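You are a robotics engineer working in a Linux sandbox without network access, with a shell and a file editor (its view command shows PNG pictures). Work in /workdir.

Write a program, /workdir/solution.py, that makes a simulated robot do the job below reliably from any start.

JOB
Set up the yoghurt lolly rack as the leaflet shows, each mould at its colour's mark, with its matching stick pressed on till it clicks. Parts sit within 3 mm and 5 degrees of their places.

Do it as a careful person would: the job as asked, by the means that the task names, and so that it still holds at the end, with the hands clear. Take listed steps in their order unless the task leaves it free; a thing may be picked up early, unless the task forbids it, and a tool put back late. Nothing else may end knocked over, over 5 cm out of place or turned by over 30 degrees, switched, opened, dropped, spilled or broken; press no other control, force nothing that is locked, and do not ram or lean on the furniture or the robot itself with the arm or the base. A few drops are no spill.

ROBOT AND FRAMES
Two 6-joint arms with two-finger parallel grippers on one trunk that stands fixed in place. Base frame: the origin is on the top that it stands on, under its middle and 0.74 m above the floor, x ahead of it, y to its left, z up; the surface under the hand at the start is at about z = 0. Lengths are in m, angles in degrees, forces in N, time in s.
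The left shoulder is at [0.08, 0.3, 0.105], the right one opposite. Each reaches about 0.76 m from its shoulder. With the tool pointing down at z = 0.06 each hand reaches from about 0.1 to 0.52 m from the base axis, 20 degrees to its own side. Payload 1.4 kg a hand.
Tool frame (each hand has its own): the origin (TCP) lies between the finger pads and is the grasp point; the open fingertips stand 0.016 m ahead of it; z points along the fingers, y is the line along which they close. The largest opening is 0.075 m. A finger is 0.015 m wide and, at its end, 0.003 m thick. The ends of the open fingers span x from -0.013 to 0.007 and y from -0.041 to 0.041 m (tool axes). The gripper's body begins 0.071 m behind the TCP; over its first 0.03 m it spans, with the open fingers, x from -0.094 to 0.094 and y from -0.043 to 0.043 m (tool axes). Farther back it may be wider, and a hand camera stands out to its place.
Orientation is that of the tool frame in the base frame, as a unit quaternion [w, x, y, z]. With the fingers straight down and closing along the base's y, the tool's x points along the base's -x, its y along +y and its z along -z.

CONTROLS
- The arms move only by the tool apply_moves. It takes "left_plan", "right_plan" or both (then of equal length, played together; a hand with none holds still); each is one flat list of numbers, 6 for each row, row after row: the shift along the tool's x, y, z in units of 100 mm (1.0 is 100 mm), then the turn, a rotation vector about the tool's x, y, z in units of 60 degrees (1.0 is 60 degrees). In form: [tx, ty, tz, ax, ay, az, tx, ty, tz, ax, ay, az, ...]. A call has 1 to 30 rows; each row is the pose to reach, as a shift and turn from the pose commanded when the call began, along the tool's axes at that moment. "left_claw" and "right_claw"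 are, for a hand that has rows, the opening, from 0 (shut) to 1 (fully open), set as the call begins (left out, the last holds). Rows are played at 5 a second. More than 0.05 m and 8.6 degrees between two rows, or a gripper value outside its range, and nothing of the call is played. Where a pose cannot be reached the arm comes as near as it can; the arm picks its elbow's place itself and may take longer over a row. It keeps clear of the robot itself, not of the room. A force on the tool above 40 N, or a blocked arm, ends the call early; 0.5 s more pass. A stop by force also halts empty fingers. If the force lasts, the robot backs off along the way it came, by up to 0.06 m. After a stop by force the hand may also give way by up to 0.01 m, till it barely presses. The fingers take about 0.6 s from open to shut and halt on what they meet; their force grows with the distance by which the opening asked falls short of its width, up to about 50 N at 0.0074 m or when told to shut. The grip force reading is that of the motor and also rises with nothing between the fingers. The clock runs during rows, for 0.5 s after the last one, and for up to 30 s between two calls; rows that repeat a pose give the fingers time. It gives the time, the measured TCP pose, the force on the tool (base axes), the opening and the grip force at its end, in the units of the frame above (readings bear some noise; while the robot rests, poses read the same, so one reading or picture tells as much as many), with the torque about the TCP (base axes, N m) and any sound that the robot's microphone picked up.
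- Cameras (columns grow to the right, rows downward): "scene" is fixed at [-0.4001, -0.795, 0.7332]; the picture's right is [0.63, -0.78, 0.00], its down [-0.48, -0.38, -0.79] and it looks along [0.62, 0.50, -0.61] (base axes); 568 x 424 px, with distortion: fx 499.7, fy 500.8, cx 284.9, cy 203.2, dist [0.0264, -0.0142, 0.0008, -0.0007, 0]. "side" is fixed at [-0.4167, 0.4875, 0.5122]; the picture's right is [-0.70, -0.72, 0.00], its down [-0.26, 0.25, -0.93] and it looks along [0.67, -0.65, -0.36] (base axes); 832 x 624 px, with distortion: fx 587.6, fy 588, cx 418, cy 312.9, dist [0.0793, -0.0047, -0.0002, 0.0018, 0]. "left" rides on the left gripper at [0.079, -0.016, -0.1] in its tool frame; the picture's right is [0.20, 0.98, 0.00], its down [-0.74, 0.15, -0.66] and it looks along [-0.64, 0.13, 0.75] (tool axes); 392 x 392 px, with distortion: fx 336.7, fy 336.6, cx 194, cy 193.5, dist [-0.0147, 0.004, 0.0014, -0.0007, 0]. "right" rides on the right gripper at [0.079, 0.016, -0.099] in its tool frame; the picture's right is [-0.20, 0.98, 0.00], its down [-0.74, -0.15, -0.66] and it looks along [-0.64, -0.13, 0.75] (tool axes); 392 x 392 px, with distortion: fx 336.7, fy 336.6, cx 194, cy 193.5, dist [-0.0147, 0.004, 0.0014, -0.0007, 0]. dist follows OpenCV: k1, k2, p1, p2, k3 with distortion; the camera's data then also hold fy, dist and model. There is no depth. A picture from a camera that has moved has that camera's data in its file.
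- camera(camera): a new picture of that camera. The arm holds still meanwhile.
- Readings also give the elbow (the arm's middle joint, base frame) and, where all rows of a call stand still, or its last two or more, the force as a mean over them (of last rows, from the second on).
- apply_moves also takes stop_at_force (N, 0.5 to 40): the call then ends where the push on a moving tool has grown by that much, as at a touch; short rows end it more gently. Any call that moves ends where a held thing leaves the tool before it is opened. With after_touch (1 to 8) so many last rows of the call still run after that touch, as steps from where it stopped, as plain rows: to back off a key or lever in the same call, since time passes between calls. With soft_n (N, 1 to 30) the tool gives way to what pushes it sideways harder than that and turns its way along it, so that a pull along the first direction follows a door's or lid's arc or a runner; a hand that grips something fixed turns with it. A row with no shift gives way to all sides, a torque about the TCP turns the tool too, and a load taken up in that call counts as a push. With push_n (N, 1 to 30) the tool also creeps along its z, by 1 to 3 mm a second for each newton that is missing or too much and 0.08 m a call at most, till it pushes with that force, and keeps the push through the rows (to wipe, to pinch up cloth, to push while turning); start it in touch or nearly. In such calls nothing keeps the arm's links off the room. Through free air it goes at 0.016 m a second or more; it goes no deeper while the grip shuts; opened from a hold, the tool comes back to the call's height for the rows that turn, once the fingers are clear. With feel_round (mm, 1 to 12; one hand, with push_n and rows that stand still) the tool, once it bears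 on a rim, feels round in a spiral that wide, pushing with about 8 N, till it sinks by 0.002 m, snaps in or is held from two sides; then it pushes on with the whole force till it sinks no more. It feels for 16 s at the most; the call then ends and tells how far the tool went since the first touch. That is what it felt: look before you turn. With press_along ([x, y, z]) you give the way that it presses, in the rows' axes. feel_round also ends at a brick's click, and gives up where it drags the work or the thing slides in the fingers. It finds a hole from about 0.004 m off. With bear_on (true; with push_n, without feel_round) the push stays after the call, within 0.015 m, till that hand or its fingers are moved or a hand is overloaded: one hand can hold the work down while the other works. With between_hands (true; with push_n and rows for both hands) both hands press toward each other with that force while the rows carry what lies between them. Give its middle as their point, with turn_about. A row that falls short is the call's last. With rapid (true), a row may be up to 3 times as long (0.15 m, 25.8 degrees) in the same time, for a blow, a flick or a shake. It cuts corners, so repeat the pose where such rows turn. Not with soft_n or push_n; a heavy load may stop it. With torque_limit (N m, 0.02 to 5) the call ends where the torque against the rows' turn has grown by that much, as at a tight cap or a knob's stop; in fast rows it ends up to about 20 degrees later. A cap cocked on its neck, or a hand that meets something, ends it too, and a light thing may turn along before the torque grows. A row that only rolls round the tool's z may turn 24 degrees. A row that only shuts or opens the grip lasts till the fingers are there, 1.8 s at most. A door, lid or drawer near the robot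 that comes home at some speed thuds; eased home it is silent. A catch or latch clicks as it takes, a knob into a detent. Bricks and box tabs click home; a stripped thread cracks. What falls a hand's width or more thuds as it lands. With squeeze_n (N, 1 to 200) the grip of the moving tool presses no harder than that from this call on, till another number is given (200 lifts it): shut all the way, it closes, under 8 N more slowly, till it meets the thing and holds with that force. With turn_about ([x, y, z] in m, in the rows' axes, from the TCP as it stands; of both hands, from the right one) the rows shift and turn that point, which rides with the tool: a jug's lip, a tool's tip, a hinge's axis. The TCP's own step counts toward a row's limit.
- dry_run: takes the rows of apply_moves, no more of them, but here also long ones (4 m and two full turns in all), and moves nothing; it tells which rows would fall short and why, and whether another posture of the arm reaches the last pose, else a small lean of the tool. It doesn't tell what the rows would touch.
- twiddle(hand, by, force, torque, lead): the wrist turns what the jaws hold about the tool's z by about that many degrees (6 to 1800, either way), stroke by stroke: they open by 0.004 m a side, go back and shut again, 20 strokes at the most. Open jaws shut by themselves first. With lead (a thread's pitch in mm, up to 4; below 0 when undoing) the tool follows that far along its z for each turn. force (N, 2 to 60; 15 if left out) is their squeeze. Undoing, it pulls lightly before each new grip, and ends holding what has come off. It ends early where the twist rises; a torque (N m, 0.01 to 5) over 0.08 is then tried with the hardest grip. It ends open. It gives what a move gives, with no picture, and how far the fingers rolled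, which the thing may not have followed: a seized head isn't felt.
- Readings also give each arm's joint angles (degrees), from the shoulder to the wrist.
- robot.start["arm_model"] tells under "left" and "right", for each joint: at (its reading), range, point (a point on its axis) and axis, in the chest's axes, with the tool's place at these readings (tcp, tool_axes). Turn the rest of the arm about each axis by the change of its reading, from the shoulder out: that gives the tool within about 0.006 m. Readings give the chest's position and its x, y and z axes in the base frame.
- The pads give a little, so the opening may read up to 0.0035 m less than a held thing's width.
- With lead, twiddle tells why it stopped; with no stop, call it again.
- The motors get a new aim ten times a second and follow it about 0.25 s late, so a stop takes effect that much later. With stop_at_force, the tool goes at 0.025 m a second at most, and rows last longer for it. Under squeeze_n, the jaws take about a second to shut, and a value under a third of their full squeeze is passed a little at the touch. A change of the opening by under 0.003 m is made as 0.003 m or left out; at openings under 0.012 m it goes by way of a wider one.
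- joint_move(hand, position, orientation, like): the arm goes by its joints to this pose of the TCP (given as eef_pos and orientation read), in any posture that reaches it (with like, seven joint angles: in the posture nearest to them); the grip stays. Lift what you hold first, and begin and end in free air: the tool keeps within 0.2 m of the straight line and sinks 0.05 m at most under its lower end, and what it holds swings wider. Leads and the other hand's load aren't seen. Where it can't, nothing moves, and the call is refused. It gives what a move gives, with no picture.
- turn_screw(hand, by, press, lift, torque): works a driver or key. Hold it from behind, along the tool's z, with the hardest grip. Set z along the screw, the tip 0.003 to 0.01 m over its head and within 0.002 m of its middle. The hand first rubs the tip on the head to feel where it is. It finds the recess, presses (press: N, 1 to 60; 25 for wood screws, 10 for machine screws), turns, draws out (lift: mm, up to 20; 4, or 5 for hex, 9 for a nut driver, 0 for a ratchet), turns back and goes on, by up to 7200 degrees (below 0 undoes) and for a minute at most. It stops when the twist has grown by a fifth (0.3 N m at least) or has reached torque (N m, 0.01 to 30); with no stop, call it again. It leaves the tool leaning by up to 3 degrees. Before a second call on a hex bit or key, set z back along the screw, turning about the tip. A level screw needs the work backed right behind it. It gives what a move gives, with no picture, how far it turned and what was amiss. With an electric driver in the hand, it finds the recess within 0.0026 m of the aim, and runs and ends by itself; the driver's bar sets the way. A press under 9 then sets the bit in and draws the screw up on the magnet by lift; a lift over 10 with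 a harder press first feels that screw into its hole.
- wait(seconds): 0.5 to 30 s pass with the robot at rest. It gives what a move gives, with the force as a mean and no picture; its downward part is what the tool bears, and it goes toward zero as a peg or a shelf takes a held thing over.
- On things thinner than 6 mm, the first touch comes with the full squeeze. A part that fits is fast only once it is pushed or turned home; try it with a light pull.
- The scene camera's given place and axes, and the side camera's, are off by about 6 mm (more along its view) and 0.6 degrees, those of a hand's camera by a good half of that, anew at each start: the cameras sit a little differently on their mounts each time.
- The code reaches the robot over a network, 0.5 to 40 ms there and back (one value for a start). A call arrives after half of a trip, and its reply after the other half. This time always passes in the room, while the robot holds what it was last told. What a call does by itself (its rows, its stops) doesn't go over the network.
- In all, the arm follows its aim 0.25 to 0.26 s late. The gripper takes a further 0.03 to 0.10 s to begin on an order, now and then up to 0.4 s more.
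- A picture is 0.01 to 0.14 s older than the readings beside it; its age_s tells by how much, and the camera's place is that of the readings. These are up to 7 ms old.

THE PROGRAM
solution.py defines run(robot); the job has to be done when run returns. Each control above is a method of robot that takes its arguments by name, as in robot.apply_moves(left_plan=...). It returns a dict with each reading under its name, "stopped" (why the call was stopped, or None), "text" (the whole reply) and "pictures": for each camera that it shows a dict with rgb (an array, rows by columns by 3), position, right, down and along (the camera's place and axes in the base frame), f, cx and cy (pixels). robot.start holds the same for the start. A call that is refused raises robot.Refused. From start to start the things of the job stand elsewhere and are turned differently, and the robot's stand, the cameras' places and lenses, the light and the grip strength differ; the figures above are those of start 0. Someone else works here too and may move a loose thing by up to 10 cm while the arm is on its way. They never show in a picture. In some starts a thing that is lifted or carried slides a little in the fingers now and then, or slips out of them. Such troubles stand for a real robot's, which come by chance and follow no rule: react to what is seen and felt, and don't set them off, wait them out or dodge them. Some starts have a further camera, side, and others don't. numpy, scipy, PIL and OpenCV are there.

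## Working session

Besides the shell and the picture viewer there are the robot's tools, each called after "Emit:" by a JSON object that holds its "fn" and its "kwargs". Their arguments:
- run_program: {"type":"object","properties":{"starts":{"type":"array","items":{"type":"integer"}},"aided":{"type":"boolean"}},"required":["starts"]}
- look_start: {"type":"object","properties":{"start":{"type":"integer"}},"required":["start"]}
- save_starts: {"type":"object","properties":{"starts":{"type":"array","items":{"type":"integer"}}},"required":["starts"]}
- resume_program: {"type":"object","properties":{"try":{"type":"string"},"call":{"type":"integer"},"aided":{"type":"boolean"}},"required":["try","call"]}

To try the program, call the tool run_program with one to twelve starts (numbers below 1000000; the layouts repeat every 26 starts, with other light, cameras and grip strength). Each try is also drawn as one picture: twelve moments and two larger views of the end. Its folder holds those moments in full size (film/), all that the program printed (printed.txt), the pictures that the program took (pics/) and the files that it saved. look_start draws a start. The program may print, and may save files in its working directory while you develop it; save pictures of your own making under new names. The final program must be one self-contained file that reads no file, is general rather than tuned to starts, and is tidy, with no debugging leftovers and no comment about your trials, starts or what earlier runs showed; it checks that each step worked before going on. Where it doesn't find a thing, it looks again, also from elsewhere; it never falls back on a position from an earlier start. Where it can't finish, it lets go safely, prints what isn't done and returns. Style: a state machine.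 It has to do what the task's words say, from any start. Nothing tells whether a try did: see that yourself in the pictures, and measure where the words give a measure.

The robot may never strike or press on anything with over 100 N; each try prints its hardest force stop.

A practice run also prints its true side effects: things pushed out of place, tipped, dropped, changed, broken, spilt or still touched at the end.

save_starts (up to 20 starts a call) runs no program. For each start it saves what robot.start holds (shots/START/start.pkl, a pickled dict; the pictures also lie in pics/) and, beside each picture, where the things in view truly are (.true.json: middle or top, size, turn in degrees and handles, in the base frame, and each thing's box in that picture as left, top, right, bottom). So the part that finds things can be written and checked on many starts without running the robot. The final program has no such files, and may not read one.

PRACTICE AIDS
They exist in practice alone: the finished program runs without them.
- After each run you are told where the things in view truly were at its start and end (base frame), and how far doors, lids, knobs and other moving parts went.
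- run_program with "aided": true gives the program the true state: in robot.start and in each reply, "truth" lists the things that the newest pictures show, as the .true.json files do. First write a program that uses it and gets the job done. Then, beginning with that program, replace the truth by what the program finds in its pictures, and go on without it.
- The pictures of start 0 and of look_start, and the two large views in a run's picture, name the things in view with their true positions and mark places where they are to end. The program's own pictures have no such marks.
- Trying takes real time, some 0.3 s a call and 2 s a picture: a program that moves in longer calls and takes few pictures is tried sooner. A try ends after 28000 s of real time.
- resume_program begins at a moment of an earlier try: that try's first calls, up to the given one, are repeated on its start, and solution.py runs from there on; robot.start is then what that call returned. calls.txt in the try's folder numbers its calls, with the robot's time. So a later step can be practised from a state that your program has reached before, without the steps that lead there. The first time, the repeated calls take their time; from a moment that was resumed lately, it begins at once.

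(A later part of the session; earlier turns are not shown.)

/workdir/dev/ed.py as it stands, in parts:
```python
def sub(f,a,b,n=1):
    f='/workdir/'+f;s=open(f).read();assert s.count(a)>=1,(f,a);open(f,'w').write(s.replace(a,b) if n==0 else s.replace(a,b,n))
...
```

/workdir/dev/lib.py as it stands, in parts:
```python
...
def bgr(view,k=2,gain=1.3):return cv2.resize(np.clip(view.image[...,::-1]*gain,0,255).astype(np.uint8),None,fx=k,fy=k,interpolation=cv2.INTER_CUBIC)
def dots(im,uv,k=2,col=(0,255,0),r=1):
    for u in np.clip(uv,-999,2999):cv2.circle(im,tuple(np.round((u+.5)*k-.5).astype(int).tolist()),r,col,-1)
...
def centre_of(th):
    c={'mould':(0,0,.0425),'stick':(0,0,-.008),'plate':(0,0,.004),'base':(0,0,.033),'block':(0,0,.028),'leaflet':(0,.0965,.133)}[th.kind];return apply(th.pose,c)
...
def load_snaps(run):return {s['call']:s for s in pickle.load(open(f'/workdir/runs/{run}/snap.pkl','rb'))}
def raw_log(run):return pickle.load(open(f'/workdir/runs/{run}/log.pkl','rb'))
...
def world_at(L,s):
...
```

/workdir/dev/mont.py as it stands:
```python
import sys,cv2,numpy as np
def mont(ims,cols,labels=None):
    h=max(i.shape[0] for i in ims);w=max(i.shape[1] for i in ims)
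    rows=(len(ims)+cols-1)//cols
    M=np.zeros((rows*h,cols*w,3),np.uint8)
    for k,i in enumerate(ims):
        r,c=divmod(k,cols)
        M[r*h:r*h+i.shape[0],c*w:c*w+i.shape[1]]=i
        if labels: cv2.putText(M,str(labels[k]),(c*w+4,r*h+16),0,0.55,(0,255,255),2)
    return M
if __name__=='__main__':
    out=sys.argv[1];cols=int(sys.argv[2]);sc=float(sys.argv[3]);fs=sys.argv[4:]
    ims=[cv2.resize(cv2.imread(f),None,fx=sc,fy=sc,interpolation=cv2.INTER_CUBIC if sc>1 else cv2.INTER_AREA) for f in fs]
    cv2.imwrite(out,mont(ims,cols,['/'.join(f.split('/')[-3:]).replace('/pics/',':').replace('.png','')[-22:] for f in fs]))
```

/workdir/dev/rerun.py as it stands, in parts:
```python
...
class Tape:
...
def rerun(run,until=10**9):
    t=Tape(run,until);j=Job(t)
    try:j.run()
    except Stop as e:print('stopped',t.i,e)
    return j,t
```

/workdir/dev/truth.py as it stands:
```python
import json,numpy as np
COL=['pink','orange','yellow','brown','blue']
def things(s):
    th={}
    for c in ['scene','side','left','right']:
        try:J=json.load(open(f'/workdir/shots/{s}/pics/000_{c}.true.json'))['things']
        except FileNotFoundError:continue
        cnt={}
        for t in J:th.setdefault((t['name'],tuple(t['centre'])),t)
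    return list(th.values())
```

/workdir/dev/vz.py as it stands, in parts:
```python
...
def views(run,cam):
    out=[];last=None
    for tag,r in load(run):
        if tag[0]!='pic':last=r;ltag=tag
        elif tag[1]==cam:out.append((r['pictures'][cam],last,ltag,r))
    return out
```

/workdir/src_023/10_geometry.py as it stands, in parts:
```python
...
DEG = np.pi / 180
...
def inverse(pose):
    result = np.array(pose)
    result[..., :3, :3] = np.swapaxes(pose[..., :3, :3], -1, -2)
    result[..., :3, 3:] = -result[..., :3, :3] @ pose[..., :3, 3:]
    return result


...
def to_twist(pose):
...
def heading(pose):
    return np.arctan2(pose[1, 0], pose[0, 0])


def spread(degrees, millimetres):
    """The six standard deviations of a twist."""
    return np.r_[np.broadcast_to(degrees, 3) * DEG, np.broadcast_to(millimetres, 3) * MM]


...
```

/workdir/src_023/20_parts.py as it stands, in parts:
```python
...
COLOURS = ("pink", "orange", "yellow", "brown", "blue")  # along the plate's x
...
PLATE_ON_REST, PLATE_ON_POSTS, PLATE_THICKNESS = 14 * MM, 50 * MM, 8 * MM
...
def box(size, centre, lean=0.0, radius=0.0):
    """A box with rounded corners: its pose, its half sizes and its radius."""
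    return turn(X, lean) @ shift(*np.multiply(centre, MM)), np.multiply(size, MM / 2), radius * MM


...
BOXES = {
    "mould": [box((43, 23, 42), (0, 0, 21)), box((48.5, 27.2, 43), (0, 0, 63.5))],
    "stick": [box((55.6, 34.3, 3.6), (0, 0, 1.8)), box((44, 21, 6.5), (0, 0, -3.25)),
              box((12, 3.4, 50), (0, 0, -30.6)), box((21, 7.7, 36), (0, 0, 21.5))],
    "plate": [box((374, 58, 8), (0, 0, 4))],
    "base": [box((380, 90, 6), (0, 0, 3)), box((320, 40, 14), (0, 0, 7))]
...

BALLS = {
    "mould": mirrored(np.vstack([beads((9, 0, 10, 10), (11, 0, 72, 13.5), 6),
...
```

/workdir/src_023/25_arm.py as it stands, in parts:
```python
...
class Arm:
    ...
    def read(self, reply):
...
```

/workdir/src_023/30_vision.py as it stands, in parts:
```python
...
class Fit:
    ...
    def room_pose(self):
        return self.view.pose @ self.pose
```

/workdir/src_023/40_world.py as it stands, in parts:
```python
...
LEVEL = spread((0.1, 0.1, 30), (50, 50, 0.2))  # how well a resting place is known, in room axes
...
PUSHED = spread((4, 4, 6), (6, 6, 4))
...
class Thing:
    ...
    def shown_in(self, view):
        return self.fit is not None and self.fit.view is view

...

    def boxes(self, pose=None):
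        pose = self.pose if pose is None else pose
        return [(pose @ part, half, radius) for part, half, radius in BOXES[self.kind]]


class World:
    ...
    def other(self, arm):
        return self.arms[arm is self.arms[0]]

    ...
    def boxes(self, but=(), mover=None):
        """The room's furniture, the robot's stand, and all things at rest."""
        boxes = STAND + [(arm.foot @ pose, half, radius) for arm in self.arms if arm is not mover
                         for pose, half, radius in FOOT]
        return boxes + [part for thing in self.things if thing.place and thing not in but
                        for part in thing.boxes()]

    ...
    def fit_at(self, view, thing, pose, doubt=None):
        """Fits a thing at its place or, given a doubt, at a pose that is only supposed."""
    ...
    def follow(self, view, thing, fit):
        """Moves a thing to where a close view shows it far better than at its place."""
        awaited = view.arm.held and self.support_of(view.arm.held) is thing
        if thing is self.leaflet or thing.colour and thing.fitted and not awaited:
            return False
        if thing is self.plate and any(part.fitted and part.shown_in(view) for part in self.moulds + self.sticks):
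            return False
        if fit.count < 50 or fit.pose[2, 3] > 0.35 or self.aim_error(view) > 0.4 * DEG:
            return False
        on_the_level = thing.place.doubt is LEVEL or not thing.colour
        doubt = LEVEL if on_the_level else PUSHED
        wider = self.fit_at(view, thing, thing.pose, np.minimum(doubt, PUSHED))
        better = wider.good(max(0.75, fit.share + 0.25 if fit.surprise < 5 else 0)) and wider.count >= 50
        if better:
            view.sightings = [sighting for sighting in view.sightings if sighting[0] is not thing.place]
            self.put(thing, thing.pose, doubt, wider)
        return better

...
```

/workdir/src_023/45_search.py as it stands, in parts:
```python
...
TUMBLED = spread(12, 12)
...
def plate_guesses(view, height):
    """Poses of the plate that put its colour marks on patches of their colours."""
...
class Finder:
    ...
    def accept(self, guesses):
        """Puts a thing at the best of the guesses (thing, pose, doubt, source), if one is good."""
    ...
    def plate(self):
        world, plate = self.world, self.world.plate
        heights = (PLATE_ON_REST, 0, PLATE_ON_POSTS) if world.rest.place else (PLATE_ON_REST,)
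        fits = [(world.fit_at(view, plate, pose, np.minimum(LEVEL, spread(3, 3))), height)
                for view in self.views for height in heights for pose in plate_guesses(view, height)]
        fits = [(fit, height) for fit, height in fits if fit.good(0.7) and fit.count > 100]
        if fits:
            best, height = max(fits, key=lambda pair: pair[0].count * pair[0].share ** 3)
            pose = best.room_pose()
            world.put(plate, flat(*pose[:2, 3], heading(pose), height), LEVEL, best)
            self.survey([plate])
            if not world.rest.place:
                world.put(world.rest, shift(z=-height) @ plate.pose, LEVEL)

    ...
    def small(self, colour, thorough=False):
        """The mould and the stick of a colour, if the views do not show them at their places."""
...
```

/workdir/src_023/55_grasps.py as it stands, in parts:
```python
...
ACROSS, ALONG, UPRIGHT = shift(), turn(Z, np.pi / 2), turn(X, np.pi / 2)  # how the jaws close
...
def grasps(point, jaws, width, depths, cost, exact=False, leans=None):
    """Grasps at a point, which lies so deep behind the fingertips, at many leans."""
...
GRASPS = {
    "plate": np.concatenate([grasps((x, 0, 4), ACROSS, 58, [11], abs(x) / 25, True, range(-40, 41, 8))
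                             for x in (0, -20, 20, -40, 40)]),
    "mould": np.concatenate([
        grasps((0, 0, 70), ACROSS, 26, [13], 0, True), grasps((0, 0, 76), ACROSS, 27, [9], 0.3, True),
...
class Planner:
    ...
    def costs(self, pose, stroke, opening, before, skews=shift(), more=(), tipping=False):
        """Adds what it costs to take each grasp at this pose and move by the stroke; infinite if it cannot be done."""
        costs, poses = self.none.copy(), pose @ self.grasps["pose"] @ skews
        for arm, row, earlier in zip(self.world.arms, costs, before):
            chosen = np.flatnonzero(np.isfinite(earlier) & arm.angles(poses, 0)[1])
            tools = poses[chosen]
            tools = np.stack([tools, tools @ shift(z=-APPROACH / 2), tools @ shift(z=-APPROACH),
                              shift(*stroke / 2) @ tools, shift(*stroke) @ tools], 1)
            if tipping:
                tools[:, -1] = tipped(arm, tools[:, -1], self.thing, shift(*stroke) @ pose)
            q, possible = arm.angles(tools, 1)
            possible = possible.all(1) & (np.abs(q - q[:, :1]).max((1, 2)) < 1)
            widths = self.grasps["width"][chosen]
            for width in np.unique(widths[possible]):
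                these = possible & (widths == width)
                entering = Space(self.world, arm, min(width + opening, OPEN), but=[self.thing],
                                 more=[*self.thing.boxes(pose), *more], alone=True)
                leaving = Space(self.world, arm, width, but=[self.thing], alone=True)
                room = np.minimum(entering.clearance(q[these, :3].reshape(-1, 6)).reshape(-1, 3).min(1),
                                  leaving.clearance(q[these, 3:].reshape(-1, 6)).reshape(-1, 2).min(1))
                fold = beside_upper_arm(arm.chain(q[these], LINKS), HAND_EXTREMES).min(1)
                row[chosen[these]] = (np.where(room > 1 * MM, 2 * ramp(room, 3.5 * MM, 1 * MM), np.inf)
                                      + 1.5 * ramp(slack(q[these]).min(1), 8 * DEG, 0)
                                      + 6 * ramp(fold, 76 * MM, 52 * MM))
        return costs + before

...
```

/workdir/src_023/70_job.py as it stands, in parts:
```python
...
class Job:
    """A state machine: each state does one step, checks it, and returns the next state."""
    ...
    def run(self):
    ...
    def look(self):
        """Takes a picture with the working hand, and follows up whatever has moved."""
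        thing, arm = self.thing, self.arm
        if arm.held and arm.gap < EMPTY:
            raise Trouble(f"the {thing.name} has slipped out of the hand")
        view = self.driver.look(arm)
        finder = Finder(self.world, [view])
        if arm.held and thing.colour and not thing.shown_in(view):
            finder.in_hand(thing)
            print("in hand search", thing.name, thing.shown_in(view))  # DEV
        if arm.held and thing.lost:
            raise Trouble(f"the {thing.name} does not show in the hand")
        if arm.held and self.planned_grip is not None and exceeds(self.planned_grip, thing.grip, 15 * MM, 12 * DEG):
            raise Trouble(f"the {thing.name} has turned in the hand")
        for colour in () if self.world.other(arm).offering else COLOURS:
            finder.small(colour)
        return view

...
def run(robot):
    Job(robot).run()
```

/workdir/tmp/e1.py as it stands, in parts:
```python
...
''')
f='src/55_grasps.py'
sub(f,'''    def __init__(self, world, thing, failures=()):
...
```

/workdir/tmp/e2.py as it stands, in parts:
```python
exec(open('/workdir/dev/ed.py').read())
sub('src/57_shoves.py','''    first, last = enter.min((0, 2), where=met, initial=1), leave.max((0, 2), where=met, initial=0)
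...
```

View /workdir/tmp/a.png

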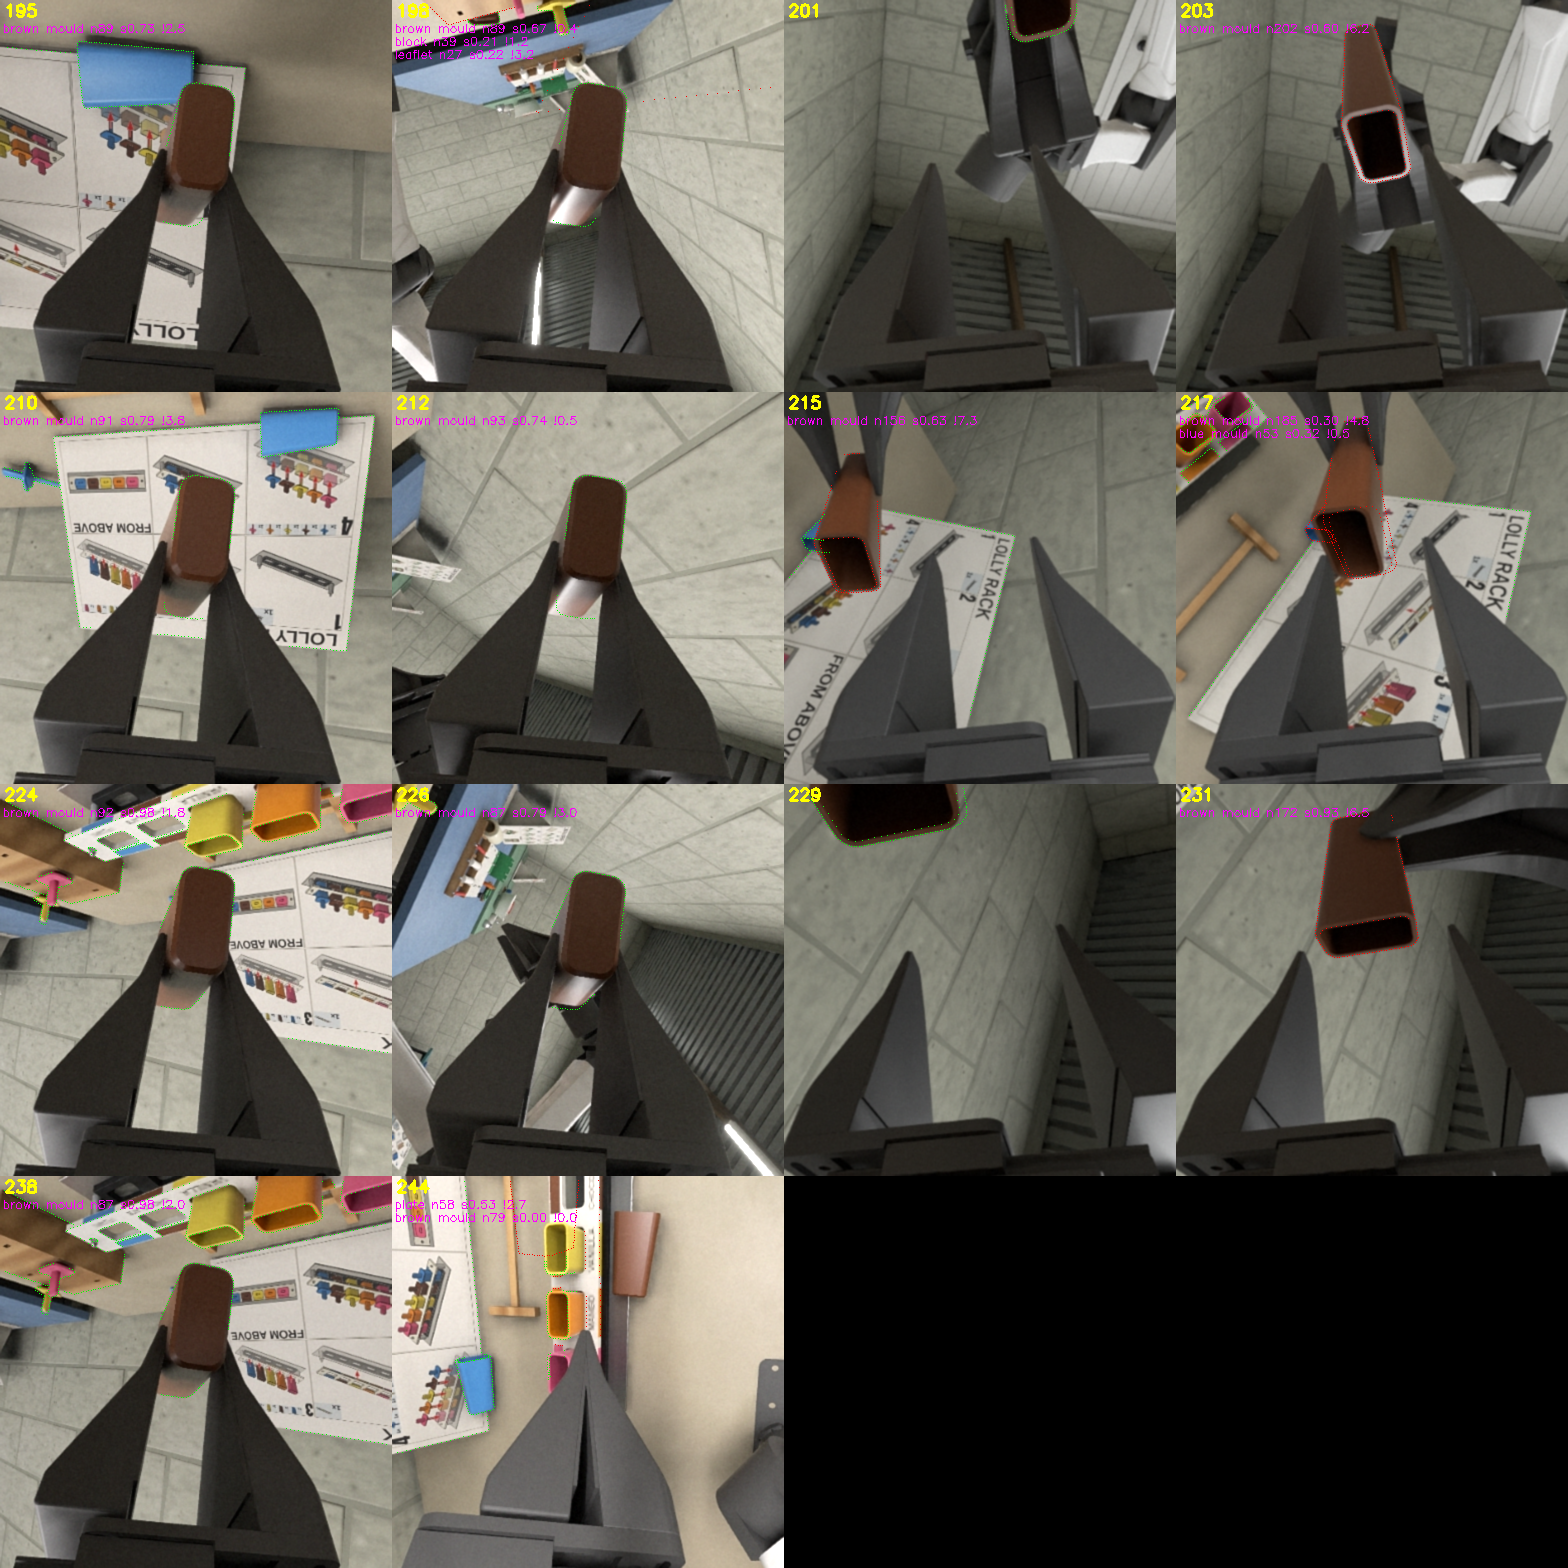

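```bash
cd /workdir && cat dev/hooks.py; cat dev/snap.py; cat build.py b.sh; ls dev
```

```text
# ---- development only: everything goes to files, little to the reply ----
import pickle, time, traceback, os, builtins
_T = open('trace.txt', 'w'); _LOG = []; _JOB = []
def print(*a):
    builtins.print(len(_LOG) - 1, *a, file=_T, flush=True)
_now = lambda: len(_LOG) - 1
class Logged:
    def __init__(s, robot):
        s.robot, s.start, s.Refused = robot, robot.start, robot.Refused; _LOG.append(('start', {}, robot.start))
    def __getattr__(s, name):
        f = getattr(s.robot, name)
        def call(**k):
            r = f(**k); c = dict(r)
            c['pictures'] = {n: {**p, 'rgb': cv2.imencode('.png', np.ascontiguousarray(p['rgb']))[1]} for n, p in r.get('pictures', {}).items()}
            _LOG.append((name, k, c)); return r
        return call
def _wrap(name):
    f = getattr(Job, name)
    def g(s):
        print('>', name, s.thing and s.thing.name, s.arm and s.arm.side[0], _LOG[-1][2].get('time_s')); return f(s)
    g.__name__ = name; setattr(Job, name, g)
for _n in 'survey locate reach take carry align lower ease loosen press release recover inspect finish shove'.split():
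    if hasattr(Job, _n): _wrap(_n)
def run(robot):
    r = Logged(robot); t = time.time(); c = time.process_time(); job = None
    try: job = Job(r); job.run()
    except Exception: print(traceback.format_exc()); builtins.print(traceback.format_exc()[-400:])
    finally:
        pickle.dump(_LOG, open('log.pkl', 'wb')); pickle.dump(_SNAP, open('snap.pkl', 'wb'))
        builtins.print('fitted', job and sum(t.fitted for t in job.world.things), 'calls', len(_LOG), 'wall %.0f cpu %.0f' % (time.time() - t, time.process_time() - c))


_SNAP = []; _FITS = []
_follow = World.follow
def _f(w, view, thing, fit):
    old = thing.pose; r = _follow(w, view, thing, fit)
    if r: print('followed', thing.name, (to_twist(inverse(old) @ thing.pose) / spread(1, 1)).round(1), round(fit.share, 2), round(thing.fit.share, 2))
    return r
World.follow = _f
_accept = Finder.accept
def _a(s, guesses):
    old = {t: t.place for t in s.world.things}; r = _accept(s, guesses)
    for t in s.world.things:
        if t.place is not old[t]: print('found', t.name, t.pose[:3, 3].round(3), 'up %.2f' % t.pose[2, 2], old[t] and 'moved %.0f' % (1000 * difference(t.pose, old[t].pose)[0]))
    return r
Finder.accept = _a
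def _note(name):
    f = getattr(World, name)
    def g(w, view, thing):
        fit = f(w, view, thing)
        if fit.count >= 16: _FITS.append(dict(name=thing.name, count=fit.count, share=fit.share, showing=fit.showing, surprise=fit.surprise, good=thing.shown_in(view), pixels=fit.pixels.astype(np.float16), pose=fit.pose, view=id(view)))
        return fit
    setattr(World, name, g)
_note('sight'); _note('sight_held')
_update = World.update
def _u(w, view):
    _FITS.clear(); _update(w, view)
    _SNAP.append(dict(call=_now(), side=view.arm.side, gap=view.gap, errors=[a.errors for a in w.arms], q=[a.q for a in w.arms], camera=view.pose, fits=list(_FITS),
        things={t.name: dict(pose=t.pose, held=bool(t.holder), lost=t.lost, fitted=t.fitted, grip=t.grip) for t in w.things if t.place or t.holder}))
World.update = _u
import glob,sys
parts=sorted(glob.glob('/workdir/src/*.py'))+sys.argv[1:]
open('/workdir/solution.py','w').write(''.join(open(p).read() for p in parts))
cd /workdir && python build.py dev/snap.py dev/hooks.py && python dev/lint.py
b33.py
blk.py
c1.py
c2.py
c3.py
c4.py
c5.py
c6.py
c7.py
calls.py
col2.py
colstat.py
dry.py
e1.py
e2.py
e3.py
ed.py
edge0.py
errors.npy
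explib.py
f1.py
fake.py
feas.py
feas2.py
feas3.py
feat.py
g1.py
g2.py
h1.py
h2.py
h3.py
held.py
heldshow.py
hooks.py
hue.py
hue2.py
ins.py
ins2.py
jq.py
kin.py
lay.py
lib.py
lint.py
mc.py
mont.py
p1.py
p2.py
p3.py
p36.py
p36b.py
p37.py
presses.py
prof.py
rerun.py
resnap.py
selfc.py
selfc2.py
selfc3.py
selfc4.py
selfc5.py
sh1.py
sh2.py
show.py
sil.py
skew.py
slots.py
snap.py
stiff.py
stiff2.py
summ.py
t1.py
t10.py
t11.py
t12.py
t13.py
t14.py
t15.py
t16.py
t2.py
t3.py
t4.py
t5.py
t6.py
t7.py
t8.py
t9.py
top.py
topmap.py
truth.py
vz.py
x_body.py
x_dry.py
x_stiff.py
x_survey.py
xshove.py
```

```bash
cd /workdir && cat src/50_paths.py; sed -n 1,60p src/25_arm.py
```

```text
# --------------------------------------------------------------------------
# Room to move in, paths through it, and postures to look from.
# --------------------------------------------------------------------------

HOME = np.array([0, -30, 98, 78, 0, 0]) * DEG  # drawn in, high up
PARKED = np.array([(swing, *shape, 0, 0) for swing in range(-125, 126, 25)
                   for shape in ((-30, 98, 78), (-48, 118, 70), (-15, 45, 70))]) * DEG
JOINT_REACH = np.array([0.4, 0.5, 0.4, 0.25, 0.18, 0.1])  # how far each joint swings the hand
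TABLE = box((6000, 6000, 100), (0, 0, -50))
ROOMY = 30 * MM  # clearances are not measured beyond this
MARGIN = 15 * MM  # what a path keeps from all things, except near its ends
WRIST_AHEAD = 30 * MM  # of the first axis, on which the arm cannot be steered
UPPER_ARM_RADIUS = 40 * MM
TALLEST_PART = 0.105  # what stands on the table stays below this
FENCE = 0.245  # an arm stays this near to its foot until the leaflet and the wall are known


class Space:
    """The clearance of an arm with this opening, and with a load (balls in the tool's axes)."""

    def __init__(self, world, arm, gap, load=None, but=(), more=(), alone=False):
        self.arm, self.fenced, other = arm, world.leaflet.place is None, world.other(arm)
        shunned = STAND[1:] + ([] if self.fenced else world.leaflet.boxes()[2:])
        boxes = world.boxes(but, arm) + [TABLE, *more]
        if other.offering:
            boxes += other.boxes()
        elif not alone:
            shunned += other.boxes() + (other.held.boxes() if other.held else [])
        boxes += [(pose, half, radius + 0.015) for pose, half, radius in shunned]
        self.boxes = Boxes(boxes + [(arm.foot @ pose, half, radius) for pose, half, radius in FOOT])
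        self.bodies = arm.bodies(gap) + ([] if load is None else [(6, load)])
        self.floor = -1.0

    def clearance(self, q):
        if len(q) > 800:
            return np.concatenate([self.clearance(half) for half in np.array_split(q, 2)])
        frames = self.arm.frames(q)
        room = np.minimum(ROOMY, (inverse(frames[0]) @ frames[4])[:, X, 3] - WRIST_AHEAD)
        for link, balls in self.bodies:
            middle = balls[:, :3].mean(0)
            extent = (np.linalg.norm(balls[:, :3] - middle, axis=1) + balls[:, 3]).max()
            points, radii = apply(frames[link], balls[:, :3]), balls[:, 3]
            near = self.boxes.distances(points.mean(1)) < extent + ROOMY
            near[-len(FOOT):] &= link > 1
            chosen, postures = np.nonzero(near)
            np.minimum.at(room, postures, (self.boxes.distances(points[postures], chosen) - radii).min(1))
            if link == 6:
                room = np.minimum(room, beside_upper_arm(frames, balls) - UPPER_ARM_RADIUS)
                room = np.minimum(room, (points[..., 2] - radii).min(1) - self.floor)
            if self.fenced:
                out = np.linalg.norm(points[..., :2] - self.arm.foot[:2, 3], axis=-1) + radii
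                room = np.minimum(room, FENCE + 0.015 - out.max(1))
        return room

    def lowest(self, q):
        """The height of the lowest point of the hand and its load."""
        pose = self.arm.pose(q)
        return np.min([(apply(pose, balls[:, :3])[..., 2] - balls[:, 3]).min(-1)
                       for link, balls in self.bodies if link == 6], 0)

    def free(self, a, b, margin):
        """Whether the straight way between two postures keeps a margin, which is a function of them."""
        line = postures_along([a, b], 0.012)
        return all((self.clearance(part) > margin(part)).all() for part in (line[2::5], line) if len(part))

    def path(self, start, goal):
        """Postures from start to goal, above the parts and roomy if that can be done; None if there are none."""
        ends = np.array([start, goal])
        room, floor = self.clearance(ends) - 1.5 * MM, min(TALLEST_PART, self.lowest(ends).min() - MARGIN - 3 * MM)
        found = None
        for self.floor, widening, most in ((floor, 0.15, MARGIN), (-1.0, 0.15, MARGIN), (-1.0, 0.02, MARGIN / 3)):
            known = {}

            def margin(q):
                return np.minimum(most, (room + widening * travel(q[:, None], ends)).min(1))

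            def passable(a, b):
                key = a.tobytes() + b.tobytes()
                if key not in known:
                    known[key] = self.free(a, b, margin)
                return known[key]

            likely = (route for route in likely_routes(start, goal) if all(map(passable, route, route[1:])))
            found = found or next(likely, None) or explore(start, goal, passable)
        return found

    def hover(self, pose, height):
        """A roomy posture about this far above or behind a pose, from which it is a short way in."""
        outward = np.arctan2(*(pose[:2, 3] - self.arm.foot[:2, 3])[::-1])
        at = flat(*pose[:2, 3], outward, pose[2, 3])
        poses = np.array([shift(z=height * share * up) @ at @ turn(Y, -lean * DEG) @ inverse(at)
                          @ pose @ shift(z=-height * share * (1 - up))
                          for share in (1, 0.6, 0.3) for lean in (0, 8, 18) for up in (1, 0.5, 0)])
        goal, _ = self.arm.angles(pose)
        q, possible = self.arm.angles(poses)
        room = np.where(possible, self.clearance(q), -1)
        margin = min(self.clearance(goal[None])[0] - 1.5 * MM, 5 * MM)
        for index in np.argsort(-np.minimum(room, 18 * MM) + np.arange(len(q)) * 1e-4):
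            if room[index] > margin and self.free(q[index], goal, lambda _: margin):
                return q[index]
        return goal

    def aside(self, pose):
        """The roomiest posture a hand's width to the side of a pose."""
        poses = np.array([shift(z=up) @ pose @ shift(y=side) for up in (0, 0.04) for side in (0.08, -0.08)] + [pose])
        q, possible = self.arm.angles(poses)
        return q[np.where(possible, np.minimum(self.clearance(q), MARGIN), -1).argmax()]


def travel(a, b):
    """About how far the hand goes between two postures."""
    return np.linalg.norm((a - b) * JOINT_REACH, axis=-1)


def postures_along(route, step):
    return np.vstack([np.linspace(a, b, int(travel(a, b) / step) + 2) for a, b in zip(route, route[1:])])


def likely_routes(start, goal):
    """The straight way and those that draw the arm in, the shortest first."""
    ups = [[end + share * np.r_[0, HOME[1:4] - end[1:4], 0, 0] for share in (0.15, 0.4, 1)]
           + [np.r_[end[0], HOME[1:]]] for end in (start, goal)]
    vias = [[]] + [[via] for via in ups[0] + ups[1]] + [[a, b] for a in ups[0] for b in ups[1]]
    return sorted(([start, *via, goal] for via in vias), key=lambda route: sum(map(travel, route, route[1:])))


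def explore(start, goal, passable):
    """Grows a tree of postures from either end till they meet; returns the route, cut short, or None."""
    middle, trees = (start + goal + np.r_[start[0] + goal[0], 2 * HOME[1:]]) / 4, ([[start]], [[goal]])
    aims = np.clip(np.random.default_rng(0).normal(middle, 0.6, (300, 6)), LOWER_LIMITS, UPPER_LIMITS)
    for index, aim in enumerate(aims):
        tree, other = trees[index % 2], trees[1 - index % 2]
        branch = tree[travel(np.array([branch[-1] for branch in tree]), aim).argmin()]
        q = branch[-1] + (aim - branch[-1]) * min(1, (0.15, 0.08, 0.03)[index % 3] / travel(branch[-1], aim))
        if not passable(branch[-1], q):
            continue
        tree.append(branch + [q])
        meeting = other[travel(np.array([branch[-1] for branch in other]), q).argmin()]
        if passable(q, meeting[-1]):
            return cut_short((tree[-1] + meeting[::-1])[::-1 if index % 2 else 1], passable)
    return None


def cut_short(route, passable):
    if len(route) < 3:
        return route
    farthest = next((index for index in range(len(route) - 1, 1, -1) if passable(route[0], route[index])), 1)
    return route[:1] + cut_short(route[farthest:], passable)


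class Outlooks:
    """Many postures of an arm from which its camera looks at the table."""

    def __init__(self, world, arm):
        random = np.random.default_rng(1)
        q = random.uniform(LOWER_LIMITS, UPPER_LIMITS, (150000, 6))
        q[:, 1] = random.uniform(-55, 55, len(q)) * DEG
        q[:, 3] = random.uniform(115, 200, len(q)) * DEG - q[:, 1] - q[:, 2]
        q = q[np.abs(q[:, 3]) < UPPER_LIMITS[3]]
        cameras = arm.ideal_pose(q) @ arm.given_mount
        q = q[(cameras[:, 2, 2] < -0.5) & (cameras[:, 2, 3] > 0.17)]
        self.fenced = q[Space(world, arm, OPEN, alone=True).clearance(q) > 15 * MM]
        self.free = np.vstack([self.fenced[:1000], q[:5000]])

    @staticmethod
    def quality(view, cameras, points):
        """How well each camera pose would show each point, from 0 to 1, if nothing is in between."""
        seen = apply(inverse(cameras), points)
        pixels, distance = view.project(seen), np.linalg.norm(seen, axis=-1)
        clear = cv2.distanceTransform(np.pad(~view.covered, 1).astype(np.uint8), cv2.DIST_L2, 3)[1:-1, 1:-1]
        around = clear[view.index(pixels)] * distance / view.focal[0] * (seen[..., 2] > 0.08)
        steep = (cameras[:, None, 2, 3] - points[:, 2]) / distance
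        return ramp(around, 0.015, 0.05) * ramp(distance, 1.0, 0.25) * ramp(steep, 0.25, 0.75)


# --------------------------------------------------------------------------
# An arm: its ideal kinematics, its errors, and the room that it takes up.
# --------------------------------------------------------------------------

UPPER_ARM, FOREARM, WRIST = 0.264, (-0.06, 0.245), 0.074
SHOULDER = (0.02, 0.105)
AXES = (Z, Y, Y, Y, X, Z)
LINKS = (shift(), shift(SHOULDER[0], 0, SHOULDER[1]), shift(z=UPPER_ARM),
         shift(FOREARM[0], 0, FOREARM[1]), shift(z=WRIST), shift(), shift(0.044, 0, 0.1663))
LOWER_LIMITS = np.array([-145, -86, 5, -87, -87, -117]) * DEG
UPPER_LIMITS = np.array([145, 116, 172, 87, 87, 117]) * DEG
STRAIGHT_ELBOW = 8 * DEG - np.arctan2(*FOREARM)
MASSES = ((1, 1.47, (0, 0, 0.132)), (2, 0.98, (-0.03, 0, 0.122)), (3, 0.47, (0, 0, 0.059)),
          (5, 1.05, (0.002, 0, 0.045)))  # link, kg, centre
OPEN = 0.075

# An arm's errors: a twist before each joint and before the tool, the camera's
# place on its mount, each joint's give under load, and the first joint's play.
TWISTS, MOUNT, GIVE, PLAY, ERROR_COUNT = slice(0, 42), slice(42, 48), slice(48, 54), 54, 55
USUAL_ERRORS = np.r_[np.zeros(48), np.array([0, 0.02, 0.2, 0.2, 0.8, 0, -0.08]) * DEG]
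ERROR_SPREAD = np.r_[
    spread((0.7, 0.7, 2.2), (2, 2, 2)), np.tile(spread((0.4, 2.2, 0.4), 1.5), 3),
    spread((2.2, 0.4, 0.4), 1.5), spread((0.4, 0.4, 2.2), 1.5), spread(0.2, 1),
    spread(0.5, (3, 3, 5)), np.array([0.001, 0.08, 0.2, 0.3, 0.5, 0.3, 0.06]) * DEG]

# Balls that cover the links, and the hand in the tool's axes, with some room to spare.
LINK_BALLS = (
    (1, np.vstack([beads((0, 0, 0, 42), 0, 1), beads((0, 0, 53, 52), (0, 0, 264, 52), 5)])),
    (2, np.vstack([beads((-52, 0, 5, 54), (-60, 0, 200, 42), 5), beads((-60, 0, 245, 48), 0, 1)])),
    (3, np.vstack([beads((0, 0, 74, 41), (-60, 0, 74, 41), 3), beads((-45, 0, 30, 35), 0, 1)])),
    (6, np.vstack([beads((-44, 0, -135, 35), (-44, 0, -108, 35), 2), beads((0, 0, -125, 11), (50, 0, -112, 11), 3),
                   beads((-80, 0, -97, 20), 0, 1)]
        + [beads((x, -41, -78, 11), (x, 41, -78, 11), 5) for x in (-85, -57, -30, -5)])),
)
CAMERA_BALL = 24 * MM
COARSE_BALLS = (*LINK_BALLS[:3], (6, np.array([(-44, 0, -90, 75), (79, 0, -99, 40), (-10, 0, -25, 65)]) * MM))
COARSE_RADII = np.concatenate([balls[:, 3] for _, balls in COARSE_BALLS])
FINGER_BALLS = np.vstack([
    beads((3.5, 1.6, 14.5, 1.7), (-6, 1.6, 14.5, 1.7), 3), beads((6, 2.3, 7, 2.5), (5, 3.6, -10, 3.8), 4),
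    beads((-11, 2, 6, 2.2), (-25, 2.8, -11, 3), 3), beads((-33, 4, -22, 4), (-62, 7, -50, 8), 4),
    beads((1, 5, -20, 6), (-4, 9, -46, 10), 3), beads((-17, 4, -24, 5), (-33, 8, -44, 9), 2),
    beads((-4, 12, -61, 12), (-78, 12, -61, 12), 5), beads((-89, 5, -58, 5.5), (-89, 17, -58, 5.5), 2)])
ROUGH_HAND = np.array([(0, 0, 5, 13), (-12, 0, -16, 20), (-8, 0, -48, 28), (-50, 0, -52, 28), (-15, 0, -85, 42),
                       (-70, 0, -85, 42), (-44, 0, -160, 50), (35, 0, -115, 14), (79, 0, -99, 28)]) * MM
HAND_EXTREMES = mirrored(np.array([(0, 0, 15, 1), (79, 0, -99, 14), (-89, 20, -58, 6), (-80, 0, -97, 20),
                                   (-85, 41, -78, 11), (-5, 41, -78, 11)]) * MM, Y)


def finger_balls(gap):
    return mirrored(FINGER_BALLS + [0, gap / 2, 0, 0], Y)


def slack(q):
    """How far postures are from the ends of the joints' ranges."""
    nearest = np.minimum(q - LOWER_LIMITS, UPPER_LIMITS - q).min(-1)
    return np.minimum(nearest, (q[..., 2] - STRAIGHT_ELBOW) / 2)
```

```bash
cd /workdir && cat dev/xshove.py; cat dev/resnap.py; cat dev/rerun.py; cat dev/sh2.py; sed -n 60,199p src/25_arm.py | grep -n "def \|class "; grep -n "def read" -A14 src/25_arm.py
```

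```text
def _choose(self):
    w = self.world
    far = [t for t in w.sticks if t.place and t.pose[Z, 3] < 0.04 and self.tries[t] < 8 and
           (t.missing or np.linalg.norm(t.pose[:2, 3] - w.arms[1].foot[:2, 3]) > 0.57)]
    if not far:
        return self.finish
    self.thing = far[0]; self.tries[self.thing] = max(self.tries[self.thing], 3) + 1
    return self.locate
def _plan(self):
    price, *move = plan_shove(self.world, self.thing, self.failures[self.thing])
    if not np.isfinite(price):
        raise Trouble('no shove')
    g = move[1]; self.stroke = move[2]; sk = np.arccos(np.abs(g['pose'][:3, 1]).max()) / DEG
    print('plan %.1f' % price, self.thing.name, (self.thing.pose[:3, 3] / MM).round(), 'w %.0f skew %.0f bite %.2f' % (g['width'] / MM, sk, 1 - (g['cost'] - sk / 15) / 6), 'tip', (apply(g['pose'], (0, 0, .012)) / MM).round(), g['pose'][:3, 1].round(1), (self.stroke / MM).round())
    return move
_choose.__name__ = 'choose'; Job.choose = _choose; Job.plan = _plan
exec(open('/workdir/dev/rerun.py').read());exec(open('/workdir/dev/snap.py').read())
t=Tape(sys.argv[1],int(sys.argv[2]));_now=lambda:t.i;j=Job(t)
_p=print;print=lambda *a:0
_add=World.add_view
def add(w,p,a):
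    if len(w.views)>40:w.views[-40].features=w.views[-40].image=None
    return _add(w,p,a)
World.add_view=add
try:j.run()
except Stop as e:_p(t.i,e)
pickle.dump(_SNAP,open(f'/workdir/runs/{sys.argv[1]}/snap.pkl','wb'))
"replays a logged run offline through the current code; stops where the calls diverge"
exec(open('/workdir/dev/lib.py').read())
class Stop(BaseException):pass
class Tape:
    class Refused(Exception):pass
    def __init__(s,run,until=10**9):s.L=load_log(run);s.start=s.L[0][2];s.i=0;s.until=until
    def next(s,name,k):
        if s.i>=s.until or s.i+1>=len(s.L):raise Stop('end')
        n,kk,r=s.L[s.i+1]
        if n!=name or set(k)!=set(kk):raise Stop(f'diverged at {s.i+1}: {name} {list(k)} vs {n} {list(kk)}')
        s.i+=1;return r
    def __getattr__(s,name):return lambda **k:s.next(name,k)
def rerun(run,until=10**9):
    t=Tape(run,until);j=Job(t)
    try:j.run()
    except Stop as e:print('stopped',t.i,e)
    return j,t
exec(open('/workdir/dev/h1.py').read().split('\nif __name__')[0])
import resource
rss=lambda:resource.getrusage(resource.RUSAGE_SELF).ru_maxrss//1024
def one(w,th,k=0):
    t0=time.time();cost,*m=plan_shove(w,th,[(w.arms[0],shift(z=9)@turn(X,1))]*k)
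    if not np.isfinite(cost):print('NONE',rss());return
    arm,g,d=m;a=th.pose@g['pose'];f=arm.foot[:2,3];sk=np.arccos(np.abs(g['pose'][:3,1]).max())/DEG
    print('%.1f r%.3f d%s lean%.0f w%.0f skew%.0f bite%.2f tip%s close%s (%.0fs %dMB)'%(cost,np.linalg.norm(th.pose[:2,3]-f),(d[:2]*1000).round(),np.arccos(-a[2,2])/DEG,g['width']*1000,sk,1-(g['cost']-sk/15)/6,(apply(g['pose'],(0,0,.012))*1000).round(),g['pose'][:3,1].round(1),time.time()-t0,rss()),flush=True)
w=ready(11);th=min(w.sticks,key=lambda t:np.linalg.norm(t.pose[:2,3]-[.7,-.51]));one(w,th);one(w,th,1)
th=min(w.sticks,key=lambda t:np.linalg.norm(t.pose[:2,3]-[.756,-.24]));one(w,th);one(w,th,1)
for xy,yaw,r in(((.759,-.228),-129,3),((.77,-.237),-131,1),((.785,-.247),-132,1)):
    w.put(th,flat(*xy,yaw*DEG)@RESTS['stick'][r][0],LEVEL);one(w,th)
for s,kind,xy,yaws in((14,'mould',(.5,-.76),(120,300)),(3,'stick',(.739,-.505),(0,60,120,180))):
    for yaw in yaws:
        w=ready(s);th=w.sticks[0] if kind=='stick' else w.moulds[0];th.fitted=False
        w.put(th,flat(*xy,yaw*DEG)@RESTS[kind][1][0],LEVEL);print(s,yaw,end=' ');one(w,th)
2:def beside_upper_arm(frames, balls):
8:def camera_pose(picture):
15:class Arm:
18:    def __init__(self, side, start):
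30:    def set_errors(self, errors):
37:    def read_pose(self, reply):
42:    def read(self, reply):
51:    def chain(self, q, links):
58:    def ideal_pose(self, q):
61:    def ideal_angles(self, pose, known_swing=None):
82:    def loads(self, q):
94:    def frames(self, q, sweep=0.0, loads=None):
99:    def pose(self, q=None):
102:    def angles(self, pose, rounds=2):
112:    def camera_jacobian(self, q, sweep, loads):
121:    def bodies(self, gap):
126:    def centres(self, q):
131:    def boxes(self, q=None):
137:    def distances(self, postures, other, route):
96:    def read_pose(self, reply):
97-        w, *vector = reply[self.side + "_orientation"]
98-        rotation = unit(np.array(vector)) * 2 * np.arctan2(np.linalg.norm(vector), w)
99-        return from_twist(np.r_[rotation, reply[self.side + "_eef_pos"]])
100-
101:    def read(self, reply):
102-        self.reading = self.read_pose(reply)
103-        q = self.ideal_angles(self.reading, self.swing_sign * reply[self.side + "_joint angles"][0] * DEG)
104-        if abs(q[0] - self.q[0]) > 0.3 * DEG:
105-            self.sweep = np.sign(q[0] - self.q[0])
106-        self.q = q
107-        self.gap = reply[self.side + "_finger_gap"]
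108-        self.force = np.array(reply[self.side + "_contact_force"])
109-
110-    def chain(self, q, links):
111-        frames, frame = [], self.foot
112-        for index, axis in enumerate(AXES):
113-            frame = frame @ links[index] @ turn(axis, q[..., index])
114-            frames.append(frame)
115-        return frames + [frame @ links[-1]]
```

```bash
cd /workdir && cat > tmp/e.py <<'EOF'
exec(open('/workdir/dev/ed.py').read())
sub('src/45_search.py','''        world, plate = self.world, self.world.plate
        heights = (PLATE_ON_REST, 0, PLATE_ON_POSTS) if world.rest.place else (PLATE_ON_REST,)
        fits = [(world.fit_at(view, plate, pose, np.minimum(LEVEL, spread(3, 3))), height)
                for view in self.views for height in heights for pose in plate_guesses(view, height)]
''','''        """At first the plate lies on its rest; once it has been lost, it may lie higher or lower, and aslant."""
        world, plate = self.world, self.world.plate
        heights, doubt, rough = [PLATE_ON_REST], LEVEL, np.minimum(LEVEL, spread(3, 3))
        if world.rest.place:
            heights, doubt, rough = np.linspace(0, PLATE_ON_POSTS, 4), TUMBLED, spread((8, 4, 3), (3, 3, 7))
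        fits = [(world.fit_at(view, plate, pose, rough), height)
                for view in self.views for height in heights for pose in plate_guesses(view, height)]
''')
sub('src/45_search.py','heading(pose), height), LEVEL, best)','heading(pose), height), doubt, best)')
sub('src/45_search.py','spread((8, 4, 3), (3, 3, 7))','spread((6, 6, 3), (3, 3, 7))')
sub('src/40_world.py','on_the_level = thing.place.doubt is LEVEL or not thing.colour','on_the_level = thing.place.doubt is LEVEL or thing is self.plate and thing.fitted')
sub('src/20_parts.py','''BALLS = {''','''# The same, but with the plate's slots open, for a finger to go through.
FINE_BOXES = {**BOXES, "plate": [box((374, 16, 8), (0, y, 4)) for y in (-21, 21)]
              + [box((18, 26, 8), (x, 0, 4)) for x in range(-160, 161, 64)]}

BALLS = {''')
sub('src/40_world.py','''    def boxes(self, pose=None):
        pose = self.pose if pose is None else pose
        return [(pose @ part, half, radius) for part, half, radius in BOXES[self.kind]]''','''    def boxes(self, pose=None, shapes=BOXES):
        pose = self.pose if pose is None else pose
        return [(pose @ part, half, radius) for part, half, radius in shapes[self.kind]]''')
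sub('src/55_grasps.py','more=[*self.thing.boxes(pose), *more]','more=[*self.thing.boxes(pose, FINE_BOXES), *more]')
sub('src/55_grasps.py','''    "plate": np.concatenate([grasps((x, 0, 4), ACROSS, 58, [11], abs(x) / 25, True, range(-40, 41, 8))
                             for x in (0, -20, 20, -40, 40)]),''','''    "plate": np.concatenate([
        grasps((x, y, 4), ACROSS, 16 if y else 58, [11, 6, 2.5, 1], abs(x) / 25 + abs(y) / 10, True, range(-40, 41, 8))
        for x, y in ((0, 0), (-20, 0), (20, 0), (-40, 0), (40, 0), (0, -21), (0, 21))]),''')
sub('src/70_job.py','''        for colour in () if self.world.other(arm).offering else COLOURS:
            finder.small(colour)
''','''        if not self.world.other(arm).offering:
            for colour in COLOURS:
                finder.small(colour)
        elif not thing.shown_in(view):  # it may sit in the other hand a little otherwise than it seemed
            finder.accept([(thing, thing.pose, TUMBLED, view)])
''')
EOF
python tmp/e.py && cat > dev/r53.py <<'EOF'
exec(open('/workdir/dev/rerun.py').read())
_p=print
t=Tape(sys.argv[1],int(sys.argv[2]));j=Job(t)
print=lambda *a:_p(t.i,*a) if t.i>=int(sys.argv[3]) else None
try:j.run()
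except Stop as e:_p(t.i,e)
th=j.thing;_p(th.name,to_twist(th.pose)[3:],'up',th.pose[:3,2],'head',heading(th.pose)/DEG,th.fit and (th.fit.count,th.fit.share),th.shown_in(j.world.views[-1]))
T=[r['truth'] for n,k,r in t.L[1:t.i+1] if 'truth' in r and n=='camera'][-1]
for x in T:
    if np.linalg.norm(np.array(x['centre'])-centre_of(th))<.04:_p(x['name'],x['centre'],x['yaw'],x['tilt'],'est',centre_of(th))
EOF
python dev/r53.py 023_start53 62 49; python dev/r53.py 023_start52 61 48;  python dev/r53.py 023_start56 203 195
```

```text
58 plan 2.9 right [  4. -21.  18.] [-0.3  0.  -1. ] 16 skew 0 [ 0.25 -0.16  0.05]
58 diverged at 59: apply_moves ['right_plan', 'squeeze_n', 'right_claw'] vs apply_moves ['left_plan']
plate [ 0.292 -0.17   0.008] up [ 0.241 -0.026  0.97 ] head -95.91060438977206 (np.int64(396), np.float64(0.9343434343434344)) False
slotted plate [0.285, -0.173, 0.011] -97.0 15 est [ 0.293 -0.17   0.012]
52 plan 3.1 right [-17.   0.   8.] [-0.5  0.  -0.8] 58 skew 0 [ 0.28 -0.27  0.05]
55 reach: the plate is not where it was
61 plan 0.3 right [ 0. -0.  9.] [-0.  0. -1.] 58 skew 0 [ 0.28 -0.27  0.05]
61 end
plate [ 0.402 -0.231  0.013] up [-0.026  0.002  1.   ] head -89.40900759785703 (np.int64(375), np.float64(0.9493333333333334)) False
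slotted plate [0.415, -0.218, 0.018] -88.0 0 est [ 0.402 -0.231  0.017]
plate rest [0.41, -0.217, 0.007] -91.0 0 est [ 0.402 -0.231  0.017]
195 first look [-1.4 -3.8 -2.8  9.1  0.6 12.1] (np.int64(89), np.float64(0.73))
195 plan 3.6 right [ 1. -0. 83.] [-0.2  0.  -1. ] 27 skew 0 [0.31 0.03 0.22]
203 take: the brown mould does not show in the other hand
203 end
brown mould [0.307 0.033 0.217] up [-0.116 -0.922  0.369] head -44.52337424594333 None False
lolly mould [0.292, -0.002, 0.231] -44.0 70 est [ 0.302 -0.007  0.232]
```

```bash
cd /workdir && cat > dev/r56.py <<'EOF'
exec(open('/workdir/dev/lib.py').read())
run='023_start56';L=raw_log(run);S=load_snaps(run);ims=[]
for c in (201,203,215,217,229,231):
    w,v=world_at(L,S[c]);th=w.moulds[3]
    print(c,[(f['count'],round(f['share'],2),round(f['showing'],2),round(f['surprise'],1)) for f in S[c]['fits'] if f['name']==th.name])
    for d in (PUSHED,spread(8,8),TUMBLED):
        f=w.fit_at(v,th,th.pose,d);print('   ',f.count,round(f.share,2),round(f.showing,2),round(f.surprise,1),(to_twist(inverse(th.pose)@f.room_pose())*U).round(1))
    im=bgr(v,1.3);dots(im,f.pixels,1.3);ims.append(im)
cv2.imwrite('/workdir/tmp/a.png',mont(ims,3,(201,203,215,217,229,231)))
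EOF
python dev/r56.py
```

```text
201 [(np.int64(65), np.float64(0.85), np.float64(0.27), np.float64(3.1))]
    66 0.71 0.27 1.2 [ 2.8  0.4  2.1 -0.3  4.1  0.8]
    67 0.75 0.28 1.6 [ 7.7  0.5  1.5 -1.9 10.3 -0.6]
    64 0.83 0.27 1.3 [ 7.3  5.4 -2.1 -7.6  9.3 -0.9]
203 [(np.int64(202), np.float64(0.6), np.float64(1.0), np.float64(6.2))]
    200 0.58 1.0 1.8 [ 2.4 -0.1 -0.1 -5.3  2.6 -7.7]
    200 0.6 1.0 1.2 [ 2.5 -0.  -0.5 -5.3  2.7 -7.6]
    200 0.62 1.0 0.9 [ 2.5 -0.1 -0.3 -5.4  2.7 -8. ]
215 [(np.int64(156), np.float64(0.63), np.float64(0.83), np.float64(7.3))]
    189 0.72 1.0 1.9 [ 6.5 -0.5 -0.3  3.3 -1.7 -4. ]
    182 0.66 1.0 2.3 [ 3.4 -4.   1.4 13.3 -7.2 -8.3]
    181 0.65 1.0 1.6 [ 3.3 -4.5  1.7 14.3 -7.5 -8.8]
217 [(np.int64(185), np.float64(0.3), np.float64(0.9), np.float64(4.8))]
    181 0.69 0.9 2.7 [ 4.3 -2.5  0.5  7.7 -5.1 -4.8]
    184 0.68 0.91 1.2 [ 4.9 -1.7 -0.2  5.7 -4.1 -4. ]
    179 0.69 0.9 1.1 [ 4.  -3.1  1.1  9.3 -5.8 -5.7]
229 [(np.int64(119), np.float64(0.79), np.float64(0.43), np.float64(2.1))]
    118 0.99 0.44 1.1 [-0.7  1.9  0.7  0.7  2.8 -5.1]
    118 1.0 0.44 0.8 [-0.6  1.9  0.8  0.6  3.  -5.1]
    118 1.0 0.44 0.5 [-0.5  1.9  0.7  0.6  3.1 -5.1]
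231 [(np.int64(172), np.float64(0.93), np.float64(0.91), np.float64(6.5))]
    188 0.86 1.0 1.4 [-0.3  1.9  0.8  1.2  5.1 -4.7]
    188 0.86 1.0 0.9 [-0.3  1.9  0.8  1.2  5.1 -4.7]
    188 0.86 1.0 0.6 [-0.3  1.9  0.8  1.2  5.1 -4.7]
```

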